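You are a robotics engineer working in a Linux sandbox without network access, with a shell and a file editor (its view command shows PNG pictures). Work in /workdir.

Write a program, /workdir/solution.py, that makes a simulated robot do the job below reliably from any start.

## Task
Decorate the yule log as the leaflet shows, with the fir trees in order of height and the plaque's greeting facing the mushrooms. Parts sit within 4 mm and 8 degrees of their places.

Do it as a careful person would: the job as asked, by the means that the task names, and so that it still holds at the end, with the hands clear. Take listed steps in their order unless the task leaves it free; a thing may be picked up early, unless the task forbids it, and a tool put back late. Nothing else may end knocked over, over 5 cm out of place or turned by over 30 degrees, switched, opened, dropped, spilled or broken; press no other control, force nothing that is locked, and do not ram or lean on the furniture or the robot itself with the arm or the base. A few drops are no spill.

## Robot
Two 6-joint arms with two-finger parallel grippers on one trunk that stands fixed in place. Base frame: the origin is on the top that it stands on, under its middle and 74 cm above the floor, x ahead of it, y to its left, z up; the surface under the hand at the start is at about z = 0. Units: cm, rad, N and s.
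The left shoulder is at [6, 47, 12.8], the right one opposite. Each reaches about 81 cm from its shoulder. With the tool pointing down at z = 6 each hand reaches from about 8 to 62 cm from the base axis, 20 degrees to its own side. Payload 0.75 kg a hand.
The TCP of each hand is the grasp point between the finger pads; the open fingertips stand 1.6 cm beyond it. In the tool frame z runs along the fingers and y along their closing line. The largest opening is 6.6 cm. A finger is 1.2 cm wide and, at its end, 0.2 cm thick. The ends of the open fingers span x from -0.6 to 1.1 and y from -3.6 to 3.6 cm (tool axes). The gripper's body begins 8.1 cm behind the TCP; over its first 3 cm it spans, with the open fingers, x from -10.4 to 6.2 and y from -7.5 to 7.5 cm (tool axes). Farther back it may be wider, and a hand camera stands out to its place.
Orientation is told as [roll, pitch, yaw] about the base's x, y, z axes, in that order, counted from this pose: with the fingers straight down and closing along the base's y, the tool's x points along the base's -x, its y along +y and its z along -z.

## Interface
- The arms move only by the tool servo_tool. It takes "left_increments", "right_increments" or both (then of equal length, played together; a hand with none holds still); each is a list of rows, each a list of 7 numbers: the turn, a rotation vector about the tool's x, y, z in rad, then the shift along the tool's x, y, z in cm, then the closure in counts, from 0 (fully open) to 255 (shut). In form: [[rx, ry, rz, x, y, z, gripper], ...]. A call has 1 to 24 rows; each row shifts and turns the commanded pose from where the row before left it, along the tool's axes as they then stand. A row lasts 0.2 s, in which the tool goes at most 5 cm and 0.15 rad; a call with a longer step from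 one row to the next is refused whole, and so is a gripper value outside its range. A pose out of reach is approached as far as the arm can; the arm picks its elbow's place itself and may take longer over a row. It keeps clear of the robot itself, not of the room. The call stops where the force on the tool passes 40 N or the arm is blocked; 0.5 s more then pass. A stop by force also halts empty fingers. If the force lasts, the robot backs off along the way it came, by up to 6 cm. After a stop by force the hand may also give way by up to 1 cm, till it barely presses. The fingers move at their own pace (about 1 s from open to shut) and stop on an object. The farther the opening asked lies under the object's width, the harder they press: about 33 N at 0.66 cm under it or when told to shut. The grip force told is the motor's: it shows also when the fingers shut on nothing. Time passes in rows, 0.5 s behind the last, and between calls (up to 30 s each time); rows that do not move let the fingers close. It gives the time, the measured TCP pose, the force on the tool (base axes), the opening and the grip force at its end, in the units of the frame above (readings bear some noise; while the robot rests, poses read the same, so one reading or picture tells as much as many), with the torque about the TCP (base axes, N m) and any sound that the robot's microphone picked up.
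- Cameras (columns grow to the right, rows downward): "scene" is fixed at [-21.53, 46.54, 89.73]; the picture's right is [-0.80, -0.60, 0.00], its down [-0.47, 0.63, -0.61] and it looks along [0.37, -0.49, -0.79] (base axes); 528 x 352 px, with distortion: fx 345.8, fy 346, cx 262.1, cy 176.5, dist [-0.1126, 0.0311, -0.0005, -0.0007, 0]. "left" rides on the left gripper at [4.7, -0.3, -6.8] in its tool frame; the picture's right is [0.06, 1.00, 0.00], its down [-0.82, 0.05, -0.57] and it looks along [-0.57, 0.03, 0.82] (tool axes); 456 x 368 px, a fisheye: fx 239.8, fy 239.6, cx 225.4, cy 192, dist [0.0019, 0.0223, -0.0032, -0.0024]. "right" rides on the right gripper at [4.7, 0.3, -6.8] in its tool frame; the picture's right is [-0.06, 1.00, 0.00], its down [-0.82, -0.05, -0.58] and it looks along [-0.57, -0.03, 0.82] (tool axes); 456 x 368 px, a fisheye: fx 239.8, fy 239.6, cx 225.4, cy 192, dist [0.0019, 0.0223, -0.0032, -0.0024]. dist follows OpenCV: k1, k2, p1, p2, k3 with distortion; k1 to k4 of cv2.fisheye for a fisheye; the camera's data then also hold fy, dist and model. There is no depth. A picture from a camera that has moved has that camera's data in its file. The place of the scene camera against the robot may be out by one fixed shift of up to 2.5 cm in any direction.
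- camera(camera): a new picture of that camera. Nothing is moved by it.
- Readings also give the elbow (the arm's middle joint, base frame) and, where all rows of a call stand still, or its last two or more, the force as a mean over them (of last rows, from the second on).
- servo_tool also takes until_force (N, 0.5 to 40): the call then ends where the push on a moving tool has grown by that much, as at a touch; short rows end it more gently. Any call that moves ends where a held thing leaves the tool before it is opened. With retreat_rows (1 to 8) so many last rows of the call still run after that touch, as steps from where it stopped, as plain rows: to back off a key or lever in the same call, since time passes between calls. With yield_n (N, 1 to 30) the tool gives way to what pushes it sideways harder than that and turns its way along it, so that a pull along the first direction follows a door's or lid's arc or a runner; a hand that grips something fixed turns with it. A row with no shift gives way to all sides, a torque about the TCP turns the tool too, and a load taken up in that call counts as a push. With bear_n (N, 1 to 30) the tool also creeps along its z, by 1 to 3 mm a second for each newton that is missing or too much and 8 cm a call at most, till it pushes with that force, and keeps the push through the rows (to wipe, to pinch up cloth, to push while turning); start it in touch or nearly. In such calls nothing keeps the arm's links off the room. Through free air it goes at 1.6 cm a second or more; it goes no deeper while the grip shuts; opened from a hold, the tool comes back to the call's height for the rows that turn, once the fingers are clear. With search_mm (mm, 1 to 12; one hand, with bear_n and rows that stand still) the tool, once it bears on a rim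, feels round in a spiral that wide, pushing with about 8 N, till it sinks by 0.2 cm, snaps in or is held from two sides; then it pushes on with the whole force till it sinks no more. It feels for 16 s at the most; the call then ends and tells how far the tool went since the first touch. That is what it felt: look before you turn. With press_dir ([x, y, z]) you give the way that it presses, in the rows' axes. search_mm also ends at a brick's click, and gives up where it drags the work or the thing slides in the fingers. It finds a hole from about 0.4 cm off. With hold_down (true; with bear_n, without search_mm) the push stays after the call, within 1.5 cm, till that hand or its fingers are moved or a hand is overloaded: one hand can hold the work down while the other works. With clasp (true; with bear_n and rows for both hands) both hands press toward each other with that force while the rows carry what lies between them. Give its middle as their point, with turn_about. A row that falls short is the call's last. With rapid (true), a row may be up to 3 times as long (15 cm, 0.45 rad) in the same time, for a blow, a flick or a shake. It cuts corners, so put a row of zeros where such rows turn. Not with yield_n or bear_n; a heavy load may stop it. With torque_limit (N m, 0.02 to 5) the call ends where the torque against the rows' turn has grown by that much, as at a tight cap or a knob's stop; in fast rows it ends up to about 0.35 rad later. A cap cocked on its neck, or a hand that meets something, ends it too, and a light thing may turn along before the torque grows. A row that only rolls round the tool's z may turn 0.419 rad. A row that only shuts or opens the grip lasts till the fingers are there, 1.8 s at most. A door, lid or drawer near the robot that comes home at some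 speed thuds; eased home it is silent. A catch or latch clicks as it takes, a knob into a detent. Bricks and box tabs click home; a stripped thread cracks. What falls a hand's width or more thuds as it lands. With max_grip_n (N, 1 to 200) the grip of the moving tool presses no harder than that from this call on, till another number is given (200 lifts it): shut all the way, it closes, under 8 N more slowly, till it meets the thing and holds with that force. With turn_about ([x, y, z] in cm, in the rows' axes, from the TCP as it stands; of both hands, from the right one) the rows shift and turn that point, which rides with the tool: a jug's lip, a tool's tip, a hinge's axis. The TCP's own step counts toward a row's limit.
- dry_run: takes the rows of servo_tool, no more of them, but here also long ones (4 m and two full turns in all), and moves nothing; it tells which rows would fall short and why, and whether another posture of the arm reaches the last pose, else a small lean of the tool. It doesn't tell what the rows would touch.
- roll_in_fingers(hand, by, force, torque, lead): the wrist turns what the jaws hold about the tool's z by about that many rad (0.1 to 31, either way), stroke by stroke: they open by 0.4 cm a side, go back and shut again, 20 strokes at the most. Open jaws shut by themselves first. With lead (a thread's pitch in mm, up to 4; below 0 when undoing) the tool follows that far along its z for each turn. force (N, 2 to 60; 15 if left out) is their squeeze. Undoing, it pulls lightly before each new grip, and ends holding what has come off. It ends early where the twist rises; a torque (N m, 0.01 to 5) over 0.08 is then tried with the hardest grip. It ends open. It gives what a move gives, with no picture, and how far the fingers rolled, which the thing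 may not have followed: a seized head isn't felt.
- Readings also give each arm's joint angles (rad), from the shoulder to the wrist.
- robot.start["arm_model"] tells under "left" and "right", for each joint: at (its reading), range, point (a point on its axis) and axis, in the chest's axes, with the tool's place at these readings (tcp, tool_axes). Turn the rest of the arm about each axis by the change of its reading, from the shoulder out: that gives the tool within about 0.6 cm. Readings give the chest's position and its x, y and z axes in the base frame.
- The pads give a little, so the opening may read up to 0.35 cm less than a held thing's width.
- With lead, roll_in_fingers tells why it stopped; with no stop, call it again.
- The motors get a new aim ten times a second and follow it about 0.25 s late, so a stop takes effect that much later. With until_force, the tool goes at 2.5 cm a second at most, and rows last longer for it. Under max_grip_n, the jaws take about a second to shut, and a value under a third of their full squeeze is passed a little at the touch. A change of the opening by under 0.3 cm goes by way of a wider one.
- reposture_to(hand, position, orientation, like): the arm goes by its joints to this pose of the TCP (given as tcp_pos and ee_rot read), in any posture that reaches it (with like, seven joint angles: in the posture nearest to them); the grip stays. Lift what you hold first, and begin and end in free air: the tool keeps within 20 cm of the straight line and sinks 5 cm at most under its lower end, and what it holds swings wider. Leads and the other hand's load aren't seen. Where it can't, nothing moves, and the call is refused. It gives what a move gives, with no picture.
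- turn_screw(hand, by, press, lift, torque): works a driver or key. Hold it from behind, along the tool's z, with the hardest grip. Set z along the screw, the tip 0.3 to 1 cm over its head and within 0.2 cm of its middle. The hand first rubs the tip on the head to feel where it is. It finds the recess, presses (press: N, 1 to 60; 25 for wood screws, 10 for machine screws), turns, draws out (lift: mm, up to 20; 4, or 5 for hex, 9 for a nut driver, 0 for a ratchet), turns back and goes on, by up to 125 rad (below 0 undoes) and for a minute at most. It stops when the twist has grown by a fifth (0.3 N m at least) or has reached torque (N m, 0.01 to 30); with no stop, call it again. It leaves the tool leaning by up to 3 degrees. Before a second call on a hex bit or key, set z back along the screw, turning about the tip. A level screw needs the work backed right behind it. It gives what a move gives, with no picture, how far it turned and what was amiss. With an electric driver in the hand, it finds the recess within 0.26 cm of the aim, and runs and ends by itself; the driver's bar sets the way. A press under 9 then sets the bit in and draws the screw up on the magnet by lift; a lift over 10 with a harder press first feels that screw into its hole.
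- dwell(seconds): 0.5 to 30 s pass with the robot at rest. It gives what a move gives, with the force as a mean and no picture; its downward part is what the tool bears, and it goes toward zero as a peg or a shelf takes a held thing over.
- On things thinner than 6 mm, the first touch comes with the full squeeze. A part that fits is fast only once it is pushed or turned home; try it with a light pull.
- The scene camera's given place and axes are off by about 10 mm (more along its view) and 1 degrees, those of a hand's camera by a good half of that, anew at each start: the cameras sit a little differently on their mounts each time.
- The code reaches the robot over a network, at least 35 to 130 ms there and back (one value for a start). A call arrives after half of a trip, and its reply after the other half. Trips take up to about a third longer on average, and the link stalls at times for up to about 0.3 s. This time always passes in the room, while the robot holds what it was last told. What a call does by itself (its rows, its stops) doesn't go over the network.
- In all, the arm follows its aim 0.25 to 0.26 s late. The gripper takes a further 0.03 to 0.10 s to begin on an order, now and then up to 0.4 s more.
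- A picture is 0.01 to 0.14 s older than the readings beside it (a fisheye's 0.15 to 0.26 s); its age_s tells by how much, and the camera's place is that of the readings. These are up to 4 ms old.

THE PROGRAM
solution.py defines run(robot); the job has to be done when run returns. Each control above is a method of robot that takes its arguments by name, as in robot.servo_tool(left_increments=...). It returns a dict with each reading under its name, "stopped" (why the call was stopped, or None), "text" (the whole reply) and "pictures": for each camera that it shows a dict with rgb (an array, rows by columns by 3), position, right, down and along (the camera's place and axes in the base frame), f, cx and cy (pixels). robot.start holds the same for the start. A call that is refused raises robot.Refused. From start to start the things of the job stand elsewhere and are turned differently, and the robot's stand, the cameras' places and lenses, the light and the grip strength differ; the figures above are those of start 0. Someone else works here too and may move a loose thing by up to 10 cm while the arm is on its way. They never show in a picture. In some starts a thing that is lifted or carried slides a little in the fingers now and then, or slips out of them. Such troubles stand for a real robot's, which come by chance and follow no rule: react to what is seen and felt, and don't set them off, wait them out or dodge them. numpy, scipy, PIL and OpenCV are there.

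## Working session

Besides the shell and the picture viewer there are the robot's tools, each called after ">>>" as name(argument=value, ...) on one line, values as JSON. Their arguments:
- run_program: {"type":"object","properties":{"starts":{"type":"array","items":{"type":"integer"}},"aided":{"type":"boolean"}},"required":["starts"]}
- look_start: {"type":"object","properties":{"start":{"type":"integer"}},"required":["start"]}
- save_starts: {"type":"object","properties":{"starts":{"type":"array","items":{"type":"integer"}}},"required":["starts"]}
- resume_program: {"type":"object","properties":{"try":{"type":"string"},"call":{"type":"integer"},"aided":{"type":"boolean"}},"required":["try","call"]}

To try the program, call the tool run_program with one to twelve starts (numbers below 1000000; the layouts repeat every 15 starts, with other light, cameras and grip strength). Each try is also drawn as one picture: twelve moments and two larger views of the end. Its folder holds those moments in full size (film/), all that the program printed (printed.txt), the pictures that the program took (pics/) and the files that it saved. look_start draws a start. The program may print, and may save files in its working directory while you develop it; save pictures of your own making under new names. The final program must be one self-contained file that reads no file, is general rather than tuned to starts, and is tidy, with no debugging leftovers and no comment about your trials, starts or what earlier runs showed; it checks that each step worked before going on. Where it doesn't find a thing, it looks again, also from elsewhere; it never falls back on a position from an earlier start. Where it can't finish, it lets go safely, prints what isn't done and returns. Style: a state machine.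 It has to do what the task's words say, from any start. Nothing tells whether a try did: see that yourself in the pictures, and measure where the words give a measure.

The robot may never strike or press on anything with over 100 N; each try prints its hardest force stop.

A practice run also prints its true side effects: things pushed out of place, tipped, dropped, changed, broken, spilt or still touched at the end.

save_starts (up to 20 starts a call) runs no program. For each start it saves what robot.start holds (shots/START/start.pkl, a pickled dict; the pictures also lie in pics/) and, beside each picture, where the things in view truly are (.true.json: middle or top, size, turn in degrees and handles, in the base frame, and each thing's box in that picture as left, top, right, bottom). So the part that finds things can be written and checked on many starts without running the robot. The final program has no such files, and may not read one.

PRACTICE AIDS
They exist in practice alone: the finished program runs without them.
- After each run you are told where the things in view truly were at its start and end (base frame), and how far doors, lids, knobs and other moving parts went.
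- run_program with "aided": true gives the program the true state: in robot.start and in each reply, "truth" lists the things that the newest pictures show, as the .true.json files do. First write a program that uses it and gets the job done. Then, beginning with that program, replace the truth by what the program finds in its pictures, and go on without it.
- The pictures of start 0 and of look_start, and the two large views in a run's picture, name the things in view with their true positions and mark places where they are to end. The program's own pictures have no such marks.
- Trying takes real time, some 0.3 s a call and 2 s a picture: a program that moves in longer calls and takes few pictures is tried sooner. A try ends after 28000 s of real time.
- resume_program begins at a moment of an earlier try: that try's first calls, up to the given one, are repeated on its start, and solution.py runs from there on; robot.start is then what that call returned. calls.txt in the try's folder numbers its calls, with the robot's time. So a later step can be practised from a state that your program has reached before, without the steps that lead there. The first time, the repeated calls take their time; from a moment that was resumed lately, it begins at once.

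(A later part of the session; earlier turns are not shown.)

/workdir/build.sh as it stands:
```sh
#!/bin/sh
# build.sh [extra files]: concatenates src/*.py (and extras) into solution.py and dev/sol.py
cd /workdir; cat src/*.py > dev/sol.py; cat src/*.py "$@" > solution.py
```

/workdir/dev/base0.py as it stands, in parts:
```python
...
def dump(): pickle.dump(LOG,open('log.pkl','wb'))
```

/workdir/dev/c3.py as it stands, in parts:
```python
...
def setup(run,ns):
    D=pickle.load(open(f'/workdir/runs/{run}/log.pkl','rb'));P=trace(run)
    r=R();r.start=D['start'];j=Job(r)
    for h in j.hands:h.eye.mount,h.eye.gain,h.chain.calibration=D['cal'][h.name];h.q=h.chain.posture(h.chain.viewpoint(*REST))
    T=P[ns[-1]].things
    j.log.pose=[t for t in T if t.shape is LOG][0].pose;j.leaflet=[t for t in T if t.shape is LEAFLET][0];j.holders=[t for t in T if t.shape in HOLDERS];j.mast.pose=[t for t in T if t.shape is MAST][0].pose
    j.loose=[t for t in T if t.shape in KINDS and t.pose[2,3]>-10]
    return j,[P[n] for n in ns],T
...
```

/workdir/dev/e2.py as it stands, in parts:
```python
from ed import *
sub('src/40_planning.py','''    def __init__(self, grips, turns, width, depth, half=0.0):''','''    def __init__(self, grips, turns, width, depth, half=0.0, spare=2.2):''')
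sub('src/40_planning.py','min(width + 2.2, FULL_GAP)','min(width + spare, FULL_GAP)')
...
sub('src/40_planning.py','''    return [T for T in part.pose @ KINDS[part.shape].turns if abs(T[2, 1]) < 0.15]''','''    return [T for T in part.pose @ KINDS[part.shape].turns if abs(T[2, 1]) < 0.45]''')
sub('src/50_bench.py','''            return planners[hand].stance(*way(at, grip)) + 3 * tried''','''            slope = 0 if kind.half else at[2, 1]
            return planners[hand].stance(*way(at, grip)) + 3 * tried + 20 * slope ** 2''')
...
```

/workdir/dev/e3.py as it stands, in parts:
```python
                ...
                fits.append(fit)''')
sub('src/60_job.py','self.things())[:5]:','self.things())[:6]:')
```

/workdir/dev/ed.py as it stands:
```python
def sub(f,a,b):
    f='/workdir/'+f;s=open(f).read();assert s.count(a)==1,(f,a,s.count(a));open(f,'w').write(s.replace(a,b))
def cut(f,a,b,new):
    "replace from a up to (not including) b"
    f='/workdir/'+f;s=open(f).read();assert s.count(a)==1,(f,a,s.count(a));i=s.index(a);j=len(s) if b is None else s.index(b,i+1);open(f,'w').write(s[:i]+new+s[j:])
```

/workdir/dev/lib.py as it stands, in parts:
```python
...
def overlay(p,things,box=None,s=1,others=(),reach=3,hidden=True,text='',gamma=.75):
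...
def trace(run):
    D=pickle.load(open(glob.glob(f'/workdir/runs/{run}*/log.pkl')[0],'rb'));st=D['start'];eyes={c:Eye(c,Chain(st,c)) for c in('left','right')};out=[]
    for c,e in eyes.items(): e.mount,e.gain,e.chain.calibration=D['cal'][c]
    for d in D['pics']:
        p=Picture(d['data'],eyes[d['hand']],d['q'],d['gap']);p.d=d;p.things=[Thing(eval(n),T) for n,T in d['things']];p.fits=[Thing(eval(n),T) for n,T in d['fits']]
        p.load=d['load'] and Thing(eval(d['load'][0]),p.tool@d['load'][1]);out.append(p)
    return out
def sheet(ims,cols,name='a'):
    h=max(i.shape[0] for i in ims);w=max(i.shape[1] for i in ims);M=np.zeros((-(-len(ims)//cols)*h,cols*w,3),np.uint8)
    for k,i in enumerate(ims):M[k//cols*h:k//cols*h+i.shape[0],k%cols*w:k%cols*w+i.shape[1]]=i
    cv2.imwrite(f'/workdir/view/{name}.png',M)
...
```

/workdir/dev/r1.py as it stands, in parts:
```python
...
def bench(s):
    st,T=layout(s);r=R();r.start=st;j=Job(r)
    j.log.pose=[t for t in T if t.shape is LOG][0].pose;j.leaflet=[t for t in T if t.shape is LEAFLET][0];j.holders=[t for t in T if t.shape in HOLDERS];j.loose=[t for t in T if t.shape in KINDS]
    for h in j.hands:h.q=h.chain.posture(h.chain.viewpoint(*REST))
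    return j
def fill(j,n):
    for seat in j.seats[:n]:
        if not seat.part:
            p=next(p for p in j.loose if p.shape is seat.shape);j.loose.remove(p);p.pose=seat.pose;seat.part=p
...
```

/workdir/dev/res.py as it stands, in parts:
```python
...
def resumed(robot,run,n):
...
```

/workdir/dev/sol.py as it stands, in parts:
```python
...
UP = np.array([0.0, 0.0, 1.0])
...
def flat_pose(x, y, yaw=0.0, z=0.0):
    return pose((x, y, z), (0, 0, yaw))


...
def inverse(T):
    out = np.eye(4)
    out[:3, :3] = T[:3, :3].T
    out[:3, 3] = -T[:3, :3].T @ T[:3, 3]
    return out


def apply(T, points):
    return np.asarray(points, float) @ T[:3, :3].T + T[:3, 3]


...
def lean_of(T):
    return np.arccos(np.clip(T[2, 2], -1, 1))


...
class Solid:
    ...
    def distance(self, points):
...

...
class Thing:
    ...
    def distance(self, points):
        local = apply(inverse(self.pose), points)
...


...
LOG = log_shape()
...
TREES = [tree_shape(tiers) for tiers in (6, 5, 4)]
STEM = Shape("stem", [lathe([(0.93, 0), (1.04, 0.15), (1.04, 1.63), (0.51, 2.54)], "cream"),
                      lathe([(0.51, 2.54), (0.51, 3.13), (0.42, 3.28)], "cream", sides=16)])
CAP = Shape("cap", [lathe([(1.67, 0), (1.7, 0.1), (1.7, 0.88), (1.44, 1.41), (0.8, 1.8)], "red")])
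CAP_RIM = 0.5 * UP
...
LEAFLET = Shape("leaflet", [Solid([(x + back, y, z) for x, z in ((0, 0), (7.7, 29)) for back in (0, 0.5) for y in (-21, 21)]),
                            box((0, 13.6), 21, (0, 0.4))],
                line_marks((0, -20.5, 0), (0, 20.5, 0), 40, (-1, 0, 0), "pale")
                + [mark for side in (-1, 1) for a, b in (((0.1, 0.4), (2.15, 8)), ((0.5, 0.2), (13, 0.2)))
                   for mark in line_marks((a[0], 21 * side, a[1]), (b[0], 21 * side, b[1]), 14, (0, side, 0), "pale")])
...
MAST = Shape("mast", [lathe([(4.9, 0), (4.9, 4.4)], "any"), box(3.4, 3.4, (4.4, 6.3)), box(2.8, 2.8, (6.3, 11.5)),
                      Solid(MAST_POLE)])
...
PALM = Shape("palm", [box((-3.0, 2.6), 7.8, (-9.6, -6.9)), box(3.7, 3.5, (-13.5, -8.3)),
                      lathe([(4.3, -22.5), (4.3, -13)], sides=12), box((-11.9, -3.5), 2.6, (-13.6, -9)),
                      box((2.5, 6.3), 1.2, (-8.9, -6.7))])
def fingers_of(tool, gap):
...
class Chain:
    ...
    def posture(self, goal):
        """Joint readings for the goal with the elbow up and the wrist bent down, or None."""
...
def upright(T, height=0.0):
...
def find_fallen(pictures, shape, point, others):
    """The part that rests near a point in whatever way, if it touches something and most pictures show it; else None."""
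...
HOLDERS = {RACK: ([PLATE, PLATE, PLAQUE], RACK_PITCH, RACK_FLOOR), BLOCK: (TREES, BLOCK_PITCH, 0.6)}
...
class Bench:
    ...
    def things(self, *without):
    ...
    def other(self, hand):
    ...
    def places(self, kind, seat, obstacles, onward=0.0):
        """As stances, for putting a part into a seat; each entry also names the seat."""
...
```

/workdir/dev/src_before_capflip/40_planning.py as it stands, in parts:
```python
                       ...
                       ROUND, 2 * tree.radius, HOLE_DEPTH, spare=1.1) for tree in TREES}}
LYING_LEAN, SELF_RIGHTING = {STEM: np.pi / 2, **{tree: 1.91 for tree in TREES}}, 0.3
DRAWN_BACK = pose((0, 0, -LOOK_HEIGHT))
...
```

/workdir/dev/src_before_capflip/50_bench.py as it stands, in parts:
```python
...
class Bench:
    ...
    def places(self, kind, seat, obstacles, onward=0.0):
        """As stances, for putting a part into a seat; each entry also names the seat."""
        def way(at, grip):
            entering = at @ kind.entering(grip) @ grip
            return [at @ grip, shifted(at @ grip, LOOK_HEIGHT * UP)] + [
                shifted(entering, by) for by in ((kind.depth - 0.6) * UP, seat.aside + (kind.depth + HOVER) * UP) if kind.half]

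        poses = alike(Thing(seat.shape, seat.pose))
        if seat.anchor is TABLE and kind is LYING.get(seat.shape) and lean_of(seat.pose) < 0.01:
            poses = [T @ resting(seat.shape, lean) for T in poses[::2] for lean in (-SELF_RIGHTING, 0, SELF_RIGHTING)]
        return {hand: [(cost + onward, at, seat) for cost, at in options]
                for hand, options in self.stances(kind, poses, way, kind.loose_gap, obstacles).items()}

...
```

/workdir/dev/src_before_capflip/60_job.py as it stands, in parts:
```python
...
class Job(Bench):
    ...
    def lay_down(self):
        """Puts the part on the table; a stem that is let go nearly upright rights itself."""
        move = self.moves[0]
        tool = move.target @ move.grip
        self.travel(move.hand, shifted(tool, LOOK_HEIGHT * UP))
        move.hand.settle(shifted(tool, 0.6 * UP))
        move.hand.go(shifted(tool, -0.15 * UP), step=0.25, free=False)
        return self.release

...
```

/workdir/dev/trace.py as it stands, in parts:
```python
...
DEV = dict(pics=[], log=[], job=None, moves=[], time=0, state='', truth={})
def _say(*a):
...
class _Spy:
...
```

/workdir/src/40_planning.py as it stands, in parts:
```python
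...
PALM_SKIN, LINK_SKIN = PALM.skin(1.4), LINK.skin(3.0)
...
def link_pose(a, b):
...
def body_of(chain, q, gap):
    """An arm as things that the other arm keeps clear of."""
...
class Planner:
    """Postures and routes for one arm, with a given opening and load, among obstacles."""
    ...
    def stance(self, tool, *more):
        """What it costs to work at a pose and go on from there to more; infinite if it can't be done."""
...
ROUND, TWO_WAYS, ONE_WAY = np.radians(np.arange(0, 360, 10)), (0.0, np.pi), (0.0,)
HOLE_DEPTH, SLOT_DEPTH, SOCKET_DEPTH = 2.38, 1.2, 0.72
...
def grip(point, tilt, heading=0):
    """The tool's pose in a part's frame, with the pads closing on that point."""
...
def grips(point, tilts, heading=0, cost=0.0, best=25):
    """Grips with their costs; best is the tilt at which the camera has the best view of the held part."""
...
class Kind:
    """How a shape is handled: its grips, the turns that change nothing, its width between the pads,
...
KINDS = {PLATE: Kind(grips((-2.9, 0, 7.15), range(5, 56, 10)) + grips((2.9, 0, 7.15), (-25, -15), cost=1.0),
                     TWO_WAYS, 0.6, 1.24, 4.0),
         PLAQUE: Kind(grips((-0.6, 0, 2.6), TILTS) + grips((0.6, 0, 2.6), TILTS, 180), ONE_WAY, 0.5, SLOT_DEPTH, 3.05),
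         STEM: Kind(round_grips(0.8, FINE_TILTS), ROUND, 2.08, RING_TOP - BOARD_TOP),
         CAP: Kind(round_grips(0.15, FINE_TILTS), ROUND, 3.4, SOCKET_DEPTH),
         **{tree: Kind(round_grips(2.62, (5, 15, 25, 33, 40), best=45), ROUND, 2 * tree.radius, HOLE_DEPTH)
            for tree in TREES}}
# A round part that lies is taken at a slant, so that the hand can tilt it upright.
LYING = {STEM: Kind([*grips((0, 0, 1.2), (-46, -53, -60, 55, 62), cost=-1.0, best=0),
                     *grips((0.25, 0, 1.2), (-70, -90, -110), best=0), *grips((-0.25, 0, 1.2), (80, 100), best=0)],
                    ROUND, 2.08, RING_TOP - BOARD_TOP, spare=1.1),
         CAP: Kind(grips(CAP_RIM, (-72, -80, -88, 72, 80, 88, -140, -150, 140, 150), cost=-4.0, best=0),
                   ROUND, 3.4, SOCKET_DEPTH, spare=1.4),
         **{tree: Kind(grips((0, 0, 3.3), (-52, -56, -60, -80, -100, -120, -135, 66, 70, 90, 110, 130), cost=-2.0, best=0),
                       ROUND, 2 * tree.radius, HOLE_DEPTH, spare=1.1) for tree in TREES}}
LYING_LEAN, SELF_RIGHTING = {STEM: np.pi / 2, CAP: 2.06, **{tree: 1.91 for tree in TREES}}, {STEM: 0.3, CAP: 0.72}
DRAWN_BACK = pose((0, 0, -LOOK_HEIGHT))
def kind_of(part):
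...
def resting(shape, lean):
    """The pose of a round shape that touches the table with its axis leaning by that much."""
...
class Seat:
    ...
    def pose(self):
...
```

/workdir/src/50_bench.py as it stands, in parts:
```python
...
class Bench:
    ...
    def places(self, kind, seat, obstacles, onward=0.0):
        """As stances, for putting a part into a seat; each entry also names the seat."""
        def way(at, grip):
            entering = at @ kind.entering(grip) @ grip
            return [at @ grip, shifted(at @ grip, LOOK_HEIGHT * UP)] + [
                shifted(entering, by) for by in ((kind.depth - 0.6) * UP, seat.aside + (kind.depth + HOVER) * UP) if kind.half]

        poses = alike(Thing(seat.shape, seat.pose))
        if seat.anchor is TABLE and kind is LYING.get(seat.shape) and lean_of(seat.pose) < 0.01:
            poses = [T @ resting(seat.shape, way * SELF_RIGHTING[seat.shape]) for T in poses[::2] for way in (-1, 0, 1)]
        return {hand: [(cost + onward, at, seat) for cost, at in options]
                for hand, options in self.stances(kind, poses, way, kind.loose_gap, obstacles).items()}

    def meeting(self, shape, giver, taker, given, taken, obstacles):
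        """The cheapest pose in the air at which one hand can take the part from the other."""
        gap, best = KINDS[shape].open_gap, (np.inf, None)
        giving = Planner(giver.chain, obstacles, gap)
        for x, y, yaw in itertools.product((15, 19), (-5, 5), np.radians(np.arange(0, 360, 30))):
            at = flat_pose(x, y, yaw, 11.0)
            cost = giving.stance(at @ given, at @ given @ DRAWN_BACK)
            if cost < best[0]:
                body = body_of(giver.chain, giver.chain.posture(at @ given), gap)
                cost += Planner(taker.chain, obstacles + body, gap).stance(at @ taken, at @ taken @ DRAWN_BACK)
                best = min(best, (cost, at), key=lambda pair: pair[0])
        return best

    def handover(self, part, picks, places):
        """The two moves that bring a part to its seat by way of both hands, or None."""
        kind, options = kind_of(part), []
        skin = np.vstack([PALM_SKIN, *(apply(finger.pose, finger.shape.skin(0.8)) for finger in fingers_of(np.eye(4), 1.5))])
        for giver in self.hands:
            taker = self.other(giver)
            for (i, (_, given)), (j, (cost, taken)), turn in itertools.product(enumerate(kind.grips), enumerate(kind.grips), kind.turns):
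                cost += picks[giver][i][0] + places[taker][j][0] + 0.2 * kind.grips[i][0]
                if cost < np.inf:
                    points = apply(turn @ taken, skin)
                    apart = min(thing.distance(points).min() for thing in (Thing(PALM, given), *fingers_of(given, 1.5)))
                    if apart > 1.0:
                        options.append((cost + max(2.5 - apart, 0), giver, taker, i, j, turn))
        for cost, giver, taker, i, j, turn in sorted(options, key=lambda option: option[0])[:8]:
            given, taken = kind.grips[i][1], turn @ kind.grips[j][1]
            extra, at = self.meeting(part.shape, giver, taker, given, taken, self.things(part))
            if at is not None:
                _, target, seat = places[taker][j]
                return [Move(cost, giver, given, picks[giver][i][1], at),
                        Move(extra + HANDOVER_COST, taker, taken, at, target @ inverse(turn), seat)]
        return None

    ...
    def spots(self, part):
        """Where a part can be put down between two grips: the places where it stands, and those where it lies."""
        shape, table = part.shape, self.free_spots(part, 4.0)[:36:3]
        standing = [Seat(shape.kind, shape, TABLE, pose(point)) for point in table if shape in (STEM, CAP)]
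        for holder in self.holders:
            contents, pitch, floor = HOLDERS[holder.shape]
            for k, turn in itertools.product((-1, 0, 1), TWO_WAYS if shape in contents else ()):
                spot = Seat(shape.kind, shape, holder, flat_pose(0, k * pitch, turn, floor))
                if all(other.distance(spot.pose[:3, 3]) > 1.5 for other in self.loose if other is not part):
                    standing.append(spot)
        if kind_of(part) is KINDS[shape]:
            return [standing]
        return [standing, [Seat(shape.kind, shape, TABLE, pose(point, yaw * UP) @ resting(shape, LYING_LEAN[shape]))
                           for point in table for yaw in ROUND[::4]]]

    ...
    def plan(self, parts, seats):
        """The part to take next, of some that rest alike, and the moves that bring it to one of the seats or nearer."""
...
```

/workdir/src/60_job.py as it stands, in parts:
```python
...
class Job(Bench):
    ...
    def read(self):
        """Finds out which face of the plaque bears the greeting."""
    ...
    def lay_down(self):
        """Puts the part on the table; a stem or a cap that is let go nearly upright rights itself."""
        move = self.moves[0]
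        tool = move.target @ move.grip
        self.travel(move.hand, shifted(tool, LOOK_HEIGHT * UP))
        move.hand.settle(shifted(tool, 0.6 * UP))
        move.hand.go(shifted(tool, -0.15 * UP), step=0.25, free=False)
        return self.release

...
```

```bash
cd /workdir; cd dev; python - <<'E'
from ed import *
cut('src/40_planning.py','''         CAP: Kind(grips(CAP_RIM''','''         **{tree: Kind(grips((0, 0, 3.3)''','''         CAP: Kind(grips(CAP_RIM, (-140, -38, -30, 30, 38, 46, 134, 142), best=0), ROUND, 3.4, SOCKET_DEPTH),
''')
E
cd ..; ./build.sh; cd dev; cat > c6.py <<'E'
from r1 import *
for s in (0,1,3,6):
    j=bench(s);fill(j,9);k=LYING[CAP]
    for n in (9,10,11):
        P=j.places(k,j.seats[n],j.things())
        print(s,n,[[round(float(c),1) for c,_,_ in P[h]] for h in j.hands])
j=bench(1);fill(j,9);ob=j.things()
skin = np.vstack([PALM_SKIN, *(apply(finger.pose, finger.shape.skin(0.8)) for finger in fingers_of(np.eye(4), 3.4))])
for g,t,turn in ((142,38,90),(142,38,70),(134,38,70),(-140,38,110),(-140,38,-110),(142,-38,110),(142,30,70),(-140,-30,70)):
    given=grip(CAP_RIM,g);taken=flat_pose(0,0,np.radians(turn))@grip(CAP_RIM,t)
    apart=min(th.distance(apply(taken,skin)).min() for th in (Thing(PALM,given),*fingers_of(given,3.4)))
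    tilt=inverse(link_pose(0*UP,-(given[:3,2]+taken[:3,2])));out=[]
    for giver in j.hands:
      taker=j.other(giver)
      for z in (16,20,24,28):
        best=(np.inf,)
        for x,y,yaw in itertools.product((15,19),(-5,5),np.radians(np.arange(0,360,30))):
            at=flat_pose(x,y,yaw,z)@tilt;c=Planner(giver.chain,ob,5.6).stance(at@given,at@given@DRAWN_BACK)
            if c<best[0]:
                c+=Planner(taker.chain,ob+body_of(giver.chain,giver.chain.posture(at@given),3.4),5.6).stance(at@taken,at@taken@DRAWN_BACK);best=min(best,(c,x,y,round(np.degrees(yaw))))
        out.append(round(float(best[0]),1))
    print(g,t,turn,'apart',round(apart,2),'from vertical',round(np.degrees(np.arccos(given[:3,2]@taken[:3,2]))/2),out)
E
time python c6.py
```

```text
0 9 [[inf, 3.3, 4.2, 3.2, 2.4, 1.8, inf, inf], [inf, inf, inf, 3.4, inf, inf, inf, inf]]
0 10 [[inf, inf, inf, inf, inf, inf, inf, inf], [inf, inf, inf, inf, inf, inf, inf, inf]]
0 11 [[inf, inf, 1.7, 0.2, 1.2, inf, inf, inf], [inf, 0.1, 0.1, 0.1, 0.2, 0.2, inf, inf]]
1 9 [[inf, 3.3, 4.2, 3.2, 2.4, 1.8, inf, inf], [inf, inf, inf, 3.4, inf, inf, inf, inf]]
1 10 [[inf, inf, inf, inf, inf, inf, inf, inf], [inf, inf, inf, inf, inf, inf, inf, inf]]
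1 11 [[inf, inf, 1.7, 0.2, 1.2, inf, inf, inf], [inf, 0.1, 0.1, 0.1, 0.2, 0.2, inf, inf]]
3 9 [[inf, 0.1, 0.1, 0.1, 0.2, 0.2, inf, inf], [inf, inf, 1.8, 0.3, 1.1, 4.7, inf, inf]]
3 10 [[inf, 2.5, 1.7, 3.7, 5.3, 2.1, inf, inf], [inf, inf, inf, 4.9, inf, inf, inf, inf]]
3 11 [[inf, inf, inf, 4.2, inf, inf, inf, inf], [inf, 4.6, 6.6, 4.3, 4.5, 3.2, inf, inf]]
6 9 [[inf, 0.1, 0.1, 0.1, 0.2, 0.2, inf, inf], [inf, inf, 1.9, 0.3, 1.1, 4.7, inf, inf]]
6 10 [[inf, 2.5, 1.7, 3.7, 5.3, 2.1, inf, inf], [inf, inf, inf, 4.9, inf, inf, inf, inf]]
6 11 [[inf, inf, inf, 4.2, inf, inf, inf, inf], [inf, 4.6, 6.6, 4.3, 4.5, 3.2, inf, inf]]
142 38 90 apart 0.83 from vertical 64 [5.3, 0.9, 0.4, 0.4, inf, 1.3, 0.4, 0.4]
142 38 70 apart 0.59 from vertical 60 [inf, 0.7, 0.4, 0.3, 0.6, 0.4, 0.3, 0.3]
134 38 70 apart 0.6 from vertical 57 [0.9, 0.6, 0.4, 0.3, 0.6, 0.5, 0.3, 0.3]
-140 38 110 apart 0.57 from vertical 59 [inf, 1.0, 0.4, 0.3, inf, 0.9, 0.4, 0.4]
-140 38 -110 apart 0.57 from vertical 59 [inf, 1.0, 0.4, 0.4, inf, 1.2, 0.4, 0.4]
142 -38 110 apart 0.59 from vertical 60 [0.6, 0.5, 0.3, 0.2, 0.7, 0.5, 0.3, 0.2]
142 30 70 apart 0.61 from vertical 63 [inf, 4.1, 0.4, 0.4, 0.8, 0.4, 0.4, 0.3]
-140 -30 70 apart 0.59 from vertical 62 [1.0, 0.5, 0.4, 0.3, inf, inf, 0.4, 0.3]
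real	0m20.307s
user	0m20.389s
sys	0m0.068s
```

```bash
cd /workdir/dev; python - <<'E'
from ed import *
cut('src/40_planning.py','''         CAP: Kind(grips(CAP_RIM''','''         **{tree: Kind(grips((0, 0, 3.3)''','''         CAP: Kind(grips(CAP_RIM, (-140, -38, -30, 30, 38, 134, 142), best=0), ROUND[::3], 3.4, SOCKET_DEPTH),
''')
sub('src/40_planning.py','''{STEM: np.pi / 2, CAP: 2.06, **{tree: 1.91 for tree in TREES}}, {STEM: 0.3, CAP: 0.72}''','''{STEM: np.pi / 2, **{tree: 1.91 for tree in TREES}}, 0.3''')
sub('src/40_planning.py','''# A round part that lies is taken at a slant, so that the hand can tilt it upright.''','''# A round part that lies is taken at a slant, so that the hand can tilt it upright; a cap on its back takes both hands.''')
sub('src/50_bench.py','''            poses = [T @ resting(seat.shape, way * SELF_RIGHTING[seat.shape]) for T in poses[::2] for way in (-1, 0, 1)]''','''            poses = [T @ resting(seat.shape, lean) for T in poses[::2] for lean in (-SELF_RIGHTING, 0, SELF_RIGHTING)]''')
sub('src/60_job.py','''a stem or a cap that is let go nearly upright rights itself''','''a stem that is let go nearly upright rights itself''')
sub('src/50_bench.py','''        if kind_of(part) is KINDS[shape]:
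            return [standing]''','''        if kind_of(part) is KINDS[shape] or shape is CAP:
            return [standing]''')
sub('src/50_bench.py','''        giving = Planner(giver.chain, obstacles, gap)
        for x, y, yaw in itertools.product((15, 19), (-5, 5), np.radians(np.arange(0, 360, 30))):
            at = flat_pose(x, y, yaw, 11.0)
''','''        giving = Planner(giver.chain, obstacles, gap)
        aloft = pose(11 * UP)
        if shape is CAP:
            aloft = pose(23 * UP) @ inverse(link_pose(given[:3, 2], -taken[:3, 2])[:3, :3])
        for x, y, yaw in itertools.product((15, 19), (-5, 5), np.radians(np.arange(0, 360, 30))):
            at = flat_pose(x, y, yaw) @ aloft
''')
sub('src/50_bench.py','''inverse(link_pose(given[:3, 2], -taken[:3, 2])[:3, :3])''','''inverse(link_pose(0 * UP, -given[:3, 2] - taken[:3, 2]))''')
sub('src/50_bench.py','''        kind, options = kind_of(part), []
        skin = np.vstack([PALM_SKIN, *(apply(finger.pose, finger.shape.skin(0.8)) for finger in fingers_of(np.eye(4), 1.5))])
''','''        kind, options = kind_of(part), []
        if not kind.half and kind is not LYING[CAP]:
            return None
        gap = kind.width + 0.9
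        skin = np.vstack([PALM_SKIN, *(apply(finger.pose, finger.shape.skin(0.8)) for finger in fingers_of(np.eye(4), gap))])
''')
sub('src/50_bench.py','''*fingers_of(given, 1.5)))''','''*fingers_of(given, gap)))''')
E
cd ..; ./build.sh; cd dev; cat > c7.py <<'E'
exec(open('c3.py').read().split('for run,ns,pt in')[0])
for run,ns,pt in (('038_start2',(111,112,113),(10.24,-25.5,1.5)),('039_start6',(42,43,44),(4,-19.7,1.5)),('039_start6',(62,63,64),(30.2,-41,1.5)),('038_start10',(112,113,114),(3,-25.5,1)),('038_start9',(123,124,125),(13,-30.7,1))):
    j,P,T=setup(run,ns)
    part=find_fallen(P,CAP,np.array(pt),T)
    print(run,pt,part and (part.middle,np.degrees(lean_of(part.pose)).round()))
    j.loose.append(part)
    for seats in (j.seats[-3:],j.seats[-3:-2]):
        t=time.time();_,m=j.plan([part],seats)
        if not m: print('  no plan',round(time.time()-t));continue
        for x in m: print('  ',x.hand.name,round(x.cost,1),'tilt from',np.degrees(np.arccos(-(x.source@x.grip)[2,2])).round(),'to',np.degrees(np.arccos(-(x.target@x.grip)[2,2])).round(),'lean',np.degrees(lean_of(x.target)).round(),x.target[:3,3],round(time.time()-t))
E
python c7.py
```

```text
038_start2 (10.24, -25.5, 1.5) (array([ 11.  , -25.38,   1.5 ]), np.float64(120.0))
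   right 5.9 tilt from 14.0 to 63.0 lean 79.0 [15.  5. 23.] 2
   left 5.5 tilt from 63.0 to 30.0 lean 0.0 [ 10.47 -11.01   3.36] 2
   right 6.6 tilt from 14.0 to 63.0 lean 79.0 [15.  5. 23.] 1
   left 5.5 tilt from 63.0 to 30.0 lean 0.0 [10.42  6.03  3.36] 1
039_start6 (4, -19.7, 1.5) (array([  4.2 , -20.12,   0.87]), np.float64(177.0))
   right 5.4 tilt from 42.0 to 66.0 lean 83.0 [15. -5. 23.] 3
   left 6.2 tilt from 66.0 to 30.0 lean 0.0 [11.65 11.35  3.36] 3
   right 5.4 tilt from 42.0 to 66.0 lean 83.0 [15. -5. 23.] 2
   left 6.2 tilt from 66.0 to 30.0 lean 0.0 [11.65 11.35  3.36] 2
039_start6 (30.2, -41, 1.5) (array([ 30.2 , -41.14,   1.08]), np.float64(178.0))
   right 5.4 tilt from 42.0 to 66.0 lean 83.0 [15. -5. 23.] 4
   left 6.2 tilt from 66.0 to 30.0 lean 0.0 [11.65 11.35  3.36] 4
   right 5.4 tilt from 42.0 to 66.0 lean 83.0 [15. -5. 23.] 1
   left 6.2 tilt from 66.0 to 30.0 lean 0.0 [11.65 11.35  3.36] 1
038_start10 (3, -25.5, 1) (array([  2.94, -25.8 ,   1.19]), np.float64(177.0))
   right 5.7 tilt from 38.0 to 66.0 lean 83.0 [15.  5. 23.] 3
   left 5.9 tilt from 66.0 to 30.0 lean 0.0 [ 11.42 -11.07   3.36] 3
   right 6.0 tilt from 38.0 to 66.0 lean 83.0 [15. -5. 23.] 1
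   left 5.9 tilt from 66.0 to 30.0 lean 0.0 [11.38  5.97  3.36] 1
038_start9 (13, -30.7, 1) (array([ 12.73, -30.42,   1.11]), np.float64(178.0))
   right 5.4 tilt from 38.0 to 66.0 lean 83.0 [15. -5. 23.] 3
   left 6.2 tilt from 66.0 to 30.0 lean 0.0 [ 11.63 -10.62   3.36] 3
   right 5.7 tilt from 38.0 to 66.0 lean 83.0 [15. -5. 23.] 1
   left 6.2 tilt from 66.0 to 30.0 lean 0.0 [11.67  6.41  3.36] 1
```

```bash
cd /workdir; cat > dev/again.py <<'E'

# dev: goes on with the state machine from a picture of an earlier traced run (needs res.py and trace.py)
def run(robot):
    D,P,job,things=resumed(_Spy(robot),AGAIN['run'],AGAIN['pic']);DEV['job']=job
    job.log.pose=[t for t in things if t.shape is LOG][0].pose;job.leaflet=[t for t in things if t.shape is LEAFLET][0]
    job.holders=[t for t in things if t.shape in HOLDERS];job.mast.pose=[t for t in things if t.shape is MAST][0].pose
    job.loose=[t for t in things if t.shape in KINDS and t.pose[2,3]>-10]
    for s in job.seats:
        near=[t for t in job.loose if t.shape is s.shape and np.linalg.norm(t.pose[:3,3]-s.pose[:3,3])<.8]
        if near: s.part=near[0];job.loose.remove(near[0])
        elif s.shape.kind not in AGAIN['kinds']: s.part=Thing(s.shape,flat_pose(0,0,0,-50));s.local=flat_pose(0,0,0,-50)
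    job.last_seen=np.array(AGAIN['at']);job.inspections=9;state=job.choose;t0=time.process_time()
    try:
        while state:
            DEV['state'] = state.__name__; _say('==', state.__name__, job.seat.name if job.seat else '', f'cpu {time.process_time()-t0:.0f} t', DEV['time'])
            if state==job.choose and sum(s.shape.kind in AGAIN['kinds'] and bool(s.part) for s in job.seats)>=AGAIN['until']: break
            try: state = state()
            except (Trouble, robot.Refused) as e:
                _say('## TROUBLE', state.__name__, e); print(state.__name__, str(e)[-60:])
                state = None if state == job.finish else job.recover
    except Exception:
        _say(traceback.format_exc()); print(traceback.format_exc()[-300:])
    open('trace.txt', 'w').write('\n'.join(DEV['log']) + '\n')
    pickle.dump(dict(start=D['start'], pics=DEV['pics'], moves=DEV['moves'], cal=D['cal']), open('log.pkl', 'wb'))
E
echo "AGAIN=dict(run='039_start6',pic=44,kinds=('cap',),at=(4,-20,1),until=1)" > dev/again_cfg.py; ./build.sh dev/res.py dev/trace.py dev/again.py dev/again_cfg.py
```

```text
(no output)
```

>>> resume_program(try="039_start6", call=167, aided=true)

```text
start 6: the program ran to its end; ended at 544 s after 70 calls; force stops 0; side effects: none; picture: runs/042_start6/film.png
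truly, at the start (base frame, cm): chocolate end plate middle [29.2, 37.7, 4.6], turned -59.0 degrees; chocolate end plate middle [32.0, 33.0, 4.6], turned -59.0 degrees; greeting plaque middle [34.8, 28.2, 2.7], turned 31.0 degrees; tall fir tree middle [20.0, -31.4, 4.8], turned 83.0 degrees; medium fir tree middle [19.2, -38.0, 4.3], turned 83.0 degrees; small fir tree middle [20.8, -24.9, 3.9], turned 83.0 degrees; mushroom stem middle [17.8, 29.9, 1.7], turned 65.0 degrees; mushroom cap middle [3.6, -13.4, 0.9], turned 72.0 degrees; mushroom stem middle [0.9, 32.1, 1.7], turned 96.0 degrees; mushroom cap middle [5.9, -23.8, 0.9], turned 127.0 degrees; mushroom stem middle [1.9, 20.0, 1.7], turned 119.0 degrees; mushroom cap middle [-0.3, -31.3, 0.9], turned 122.0 degrees; yule log leaflet middle [32.9, 0.5, 14.5], turned -90.0 degrees; chocolate rack middle [32.0, 33.0, 0.9], turned -59.0 degrees; yule log middle [16.5, 2.8, 3.8], turned -90.0 degrees; tree block middle [20.0, -31.4, 1.5], turned -97.0 degrees
truly, at the end (base frame, cm): chocolate end plate middle [29.2, 37.7, 4.6], turned -59.0 degrees; chocolate end plate middle [32.0, 33.0, 4.6], turned -59.0 degrees; greeting plaque middle [34.8, 28.2, 2.7], turned 31.0 degrees; tall fir tree middle [20.0, -31.4, 4.8], turned 83.0 degrees; medium fir tree middle [19.2, -38.0, 4.3], turned 83.0 degrees; small fir tree middle [20.8, -24.9, 3.9], turned 83.0 degrees; mushroom stem middle [11.5, -5.8, 2.5], turned 86.0 degrees; mushroom cap middle [3.6, -13.4, 0.9], turned 72.0 degrees; mushroom cap middle [5.9, -23.8, 0.9], turned 127.0 degrees; mushroom stem middle [11.2, 5.2, 2.5], turned -110.0 degrees; mushroom cap middle [11.6, 11.1, 4.3], turned -158.0 degrees; yule log middle [16.5, 2.7, 3.8], turned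 -90.0 degrees; yule log leaflet middle [32.9, 0.5, 14.5], turned -90.0 degrees; tree block middle [20.0, -31.4, 1.5], turned -97.0 degrees; chocolate rack middle [32.0, 33.0, 0.9], turned -59.0 degrees
```

```bash
cd /workdir; grep -E "^==|  pic|^##|fit cap|=>" runs/042_start6/trace.txt | sed -n '/== fetch/,$p' | grep -v "fit cap" | cut -c1-170; cd dev; python - <<'E'
from lib import *
P=trace('042_start6');ims=[]
for n,p in enumerate(P):
    if p.d['state'] in('fetch','hand_over','carry','insert','verify'): ims.append(cv2.resize(overlay(p,[f for f in p.fits if f.shape is CAP][-1:],text=f"{n} {p.d['state']} {p.d['hand']}"),None,fx=.7,fy=.7,interpolation=cv2.INTER_AREA))
sheet(ims[2:10],4)
E
```

```text
== fetch left cap cpu 15 t 443.7
  pic 6 right tcp [  5.93 -16.9    5.94] gap 5.63 believed [  4.07 -19.89   0.99] truth cap [3.9, -19.8, 0.9] yaw 96.0 tilt 180
  pic 7 right tcp [  5.02 -18.16   4.1 ] gap 5.63 believed [  4.03 -19.89   1.06] truth cap [3.9, -19.8, 0.9] yaw 96.0 tilt 180
  pic 8 right tcp [  4.36 -19.41   2.53] gap 3.25 believed [  4.14 -19.77   1.05] truth cap [3.9, -19.7, 0.9] yaw 96.0 tilt 179
== hand_over left cap cpu 16 t 470.0
  pic 9 right tcp [14.73 -5.43 23.18] gap 3.25 believed [15.97 -4.62 22.97] truth cap [15.8, -4.7, 23.1] yaw -163.0 tilt 84
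  pic 10 left tcp [18.78 -0.97 25.08] gap 5.63 believed [  4.08 -19.85   1.06] truth cap [5.9, -23.8, 0.9] yaw 127.0 tilt 0
  pic 11 left tcp [16.81 -2.97 24.54] gap 5.63 believed [  4.08 -19.85   1.06] truth cap [5.9, -23.8, 0.9] yaw 127.0 tilt 0
  pic 12 left tcp [15.94 -4.01 23.89] gap 3.26 believed [15.79 -4.78 23.33] truth cap [15.8, -4.7, 23.1] yaw -162.0 tilt 84
== carry left cap cpu 17 t 510.4
  pic 13 left tcp [11.07 11.78  6.99] gap 3.26 believed [11.75 11.41  6.52] truth cap [11.6, 11.3, 6.5] yaw -157.0 tilt 1 onlog [-4.9  8.6  6.5]
    => onlog [-4.97  8.54  6.45] lean 0.6
== insert left cap cpu 18 t 520.3
  pic 14 left tcp [11.08 11.79  6.11] gap 3.26 believed [11.74 11.42  5.61] truth cap [11.6, 11.3, 5.6] yaw -158.0 tilt 1 onlog [-4.9  8.6  5.6]
    => onlog [-4.95  8.54  5.57] lean 0.3
== release left cap cpu 18 t 538.0
== verify left cap cpu 18 t 543.5
  pic 15 left tcp [11.19 11.6   9.27] gap 4.35 believed [11.69 11.39  4.26] truth cap [11.6, 11.1, 4.3] yaw -158.0 tilt 0 onlog [-4.9  8.4  4.3]
== choose left cap cpu 19 t 543.5
```

View /workdir/view/a.png

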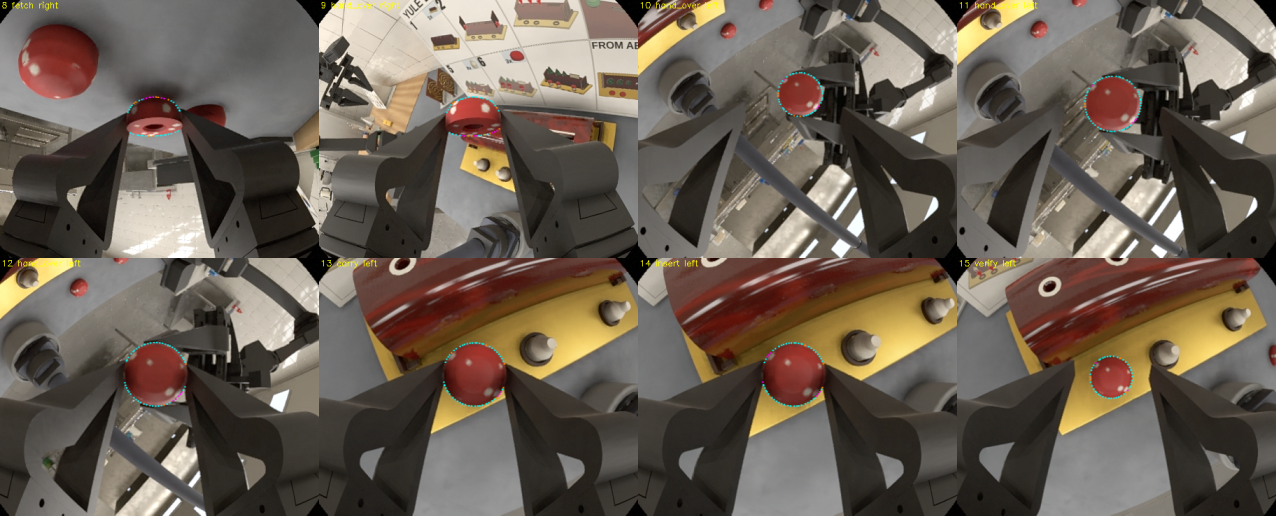

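```bash
cd /workdir; for a in 038_start10:115 038_start9:126 038_start2:114 039_start6:65; do r=${a%:*}; n=${a#*:}; echo $a $(grep camera runs/$r/calls.txt | sed -n "${n}p"); done; grep -E "pic 11[2-5] " runs/038_start10/trace.txt | cut -c1-150;  grep -E "pic 12[3-6] " runs/038_start9/trace.txt | cut -c1-150
echo "AGAIN=dict(run='038_start2',pic=113,kinds=('cap',),at=(11,-25,1),until=1)" > dev/again_cfg.py; ./build.sh dev/res.py dev/trace.py dev/again.py dev/again_cfg.py
```

```text
038_start10:115 560 1378.9 s camera
038_start9:126 587 1437.5 s camera
038_start2:114 546 1325.3 s camera
039_start6:65 281 766.8 s camera
  pic 112 right tcp [  5.04 -25.61  18.71] gap 6.59
  pic 113 right tcp [  9.6  -24.66  19.06] gap 6.59
  pic 114 right tcp [  5.72 -21.61  18.89] gap 6.59
  pic 115 right tcp [  3.25 -25.72   6.38] gap 5.61 believed [  3.09 -25.78   0.9 ] truth cap [3.0, -25.5, 0.9] yaw 137.0 tilt 180
  pic 123 right tcp [ 10.43 -27.1   18.92] gap 6.62
  pic 124 right tcp [ 14.91 -26.21  18.91] gap 6.62
  pic 125 right tcp [ 11.85 -22.71  18.95] gap 6.62
  pic 126 right tcp [  0.12 -28.96   6.11] gap 5.61 believed [ -0.23 -28.98   0.9 ] truth cap [0.1, -29.2, 0.9] yaw 106.0 tilt 0
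```

```bash
cd /workdir && cat build.sh && ls dev src && cat dev/again_cfg.py && wc -l src/* solution.py
```

```text
#!/bin/sh
# build.sh [extra files]: concatenates src/*.py (and extras) into solution.py and dev/sol.py
cd /workdir; cat src/*.py > dev/sol.py; cat src/*.py "$@" > solution.py
dev:
F.pkl
F5.pkl
G_013_start5.pkl
G_014_start22.pkl
O.pkl
V.pkl
V2.pkl
again.py
again_cfg.py
all.pkl
an1.py
an2.py
an3.py
b1.py
b2.py
b3.py
b4.py
b5.py
ba.py
ba2.py
base0.py
baseline1.py
baseline2.py
c1.py
c2.py
c3.py
c4.py
c5.py
c6.py
c7.py
cal.pkl
col.pkl
d1.py
d2.py
d3.py
d4.py
d5.py
d6.py
drop.py
e1.py
e2.py
e3.py
ed.py
exp10.py
exp11.py
exp12.py
exp13.py
exp14.py
exp4.py
exp5.py
exp6.py
exp7.py
exp8.py
exp9.py
f1.py
f2.py
f3.py
f4.py
f5.py
f6.py
fing.py
g1.py
geo.py
h1.py
h2.py
h3.py
h4.py
h5.py
h6.py
h7.py
h8.py
held.pkl
ho.pkl
kin.py
lib.py
m1.py
m2.py
m3.py
m4.py
m5.py
m6.py
m7.py
m8.py
m9.py
mast.pkl
mastrule.pkl
mkheld.py
p1.py
p10.py
p11.py
p12.py
p13.py
p2.py
p2h.py
p3.py
p4.py
p5.py
p6.py
p7.py
p8.py
p9.py
r1.py
r2.py
r3.py
r4.py
r5.py
r6.py
r7.py
reg.py
res.py
s1.py
s2.py
s3.py
s4.py
s5.py
s6.py
self.pkl
self2.pkl
show.py
skip.py
sl.py
sol.py
src_before_capflip
src_before_ctx9
t1.py
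t10.py
t11.py
t12.py
t2.py
t20.py
t21.py
t22.py
t23.py
t3.py
t4.py
t5.py
t6.py
t7.py
t8.py
t9.py
tr.sh
trace.py
v1.py
v2.py
v3.py
views.py
wire.py

src:
10_geometry.py
15_shapes.py
20_arm.py
28_colour.py
30_vision.py
35_finding.py
37_fallen.py
40_planning.py
45_hands.py
50_bench.py
60_job.py
AGAIN=dict(run='038_start2',pic=113,kinds=('cap',),at=(11,-25,1),until=1)
    86 src/10_geometry.py
   218 src/15_shapes.py
   232 src/20_arm.py
    31 src/28_colour.py
   281 src/30_vision.py
   185 src/35_finding.py
   119 src/37_fallen.py
   237 src/40_planning.py
   115 src/45_hands.py
   272 src/50_bench.py
   337 src/60_job.py
  2236 solution.py
  4349 total
```

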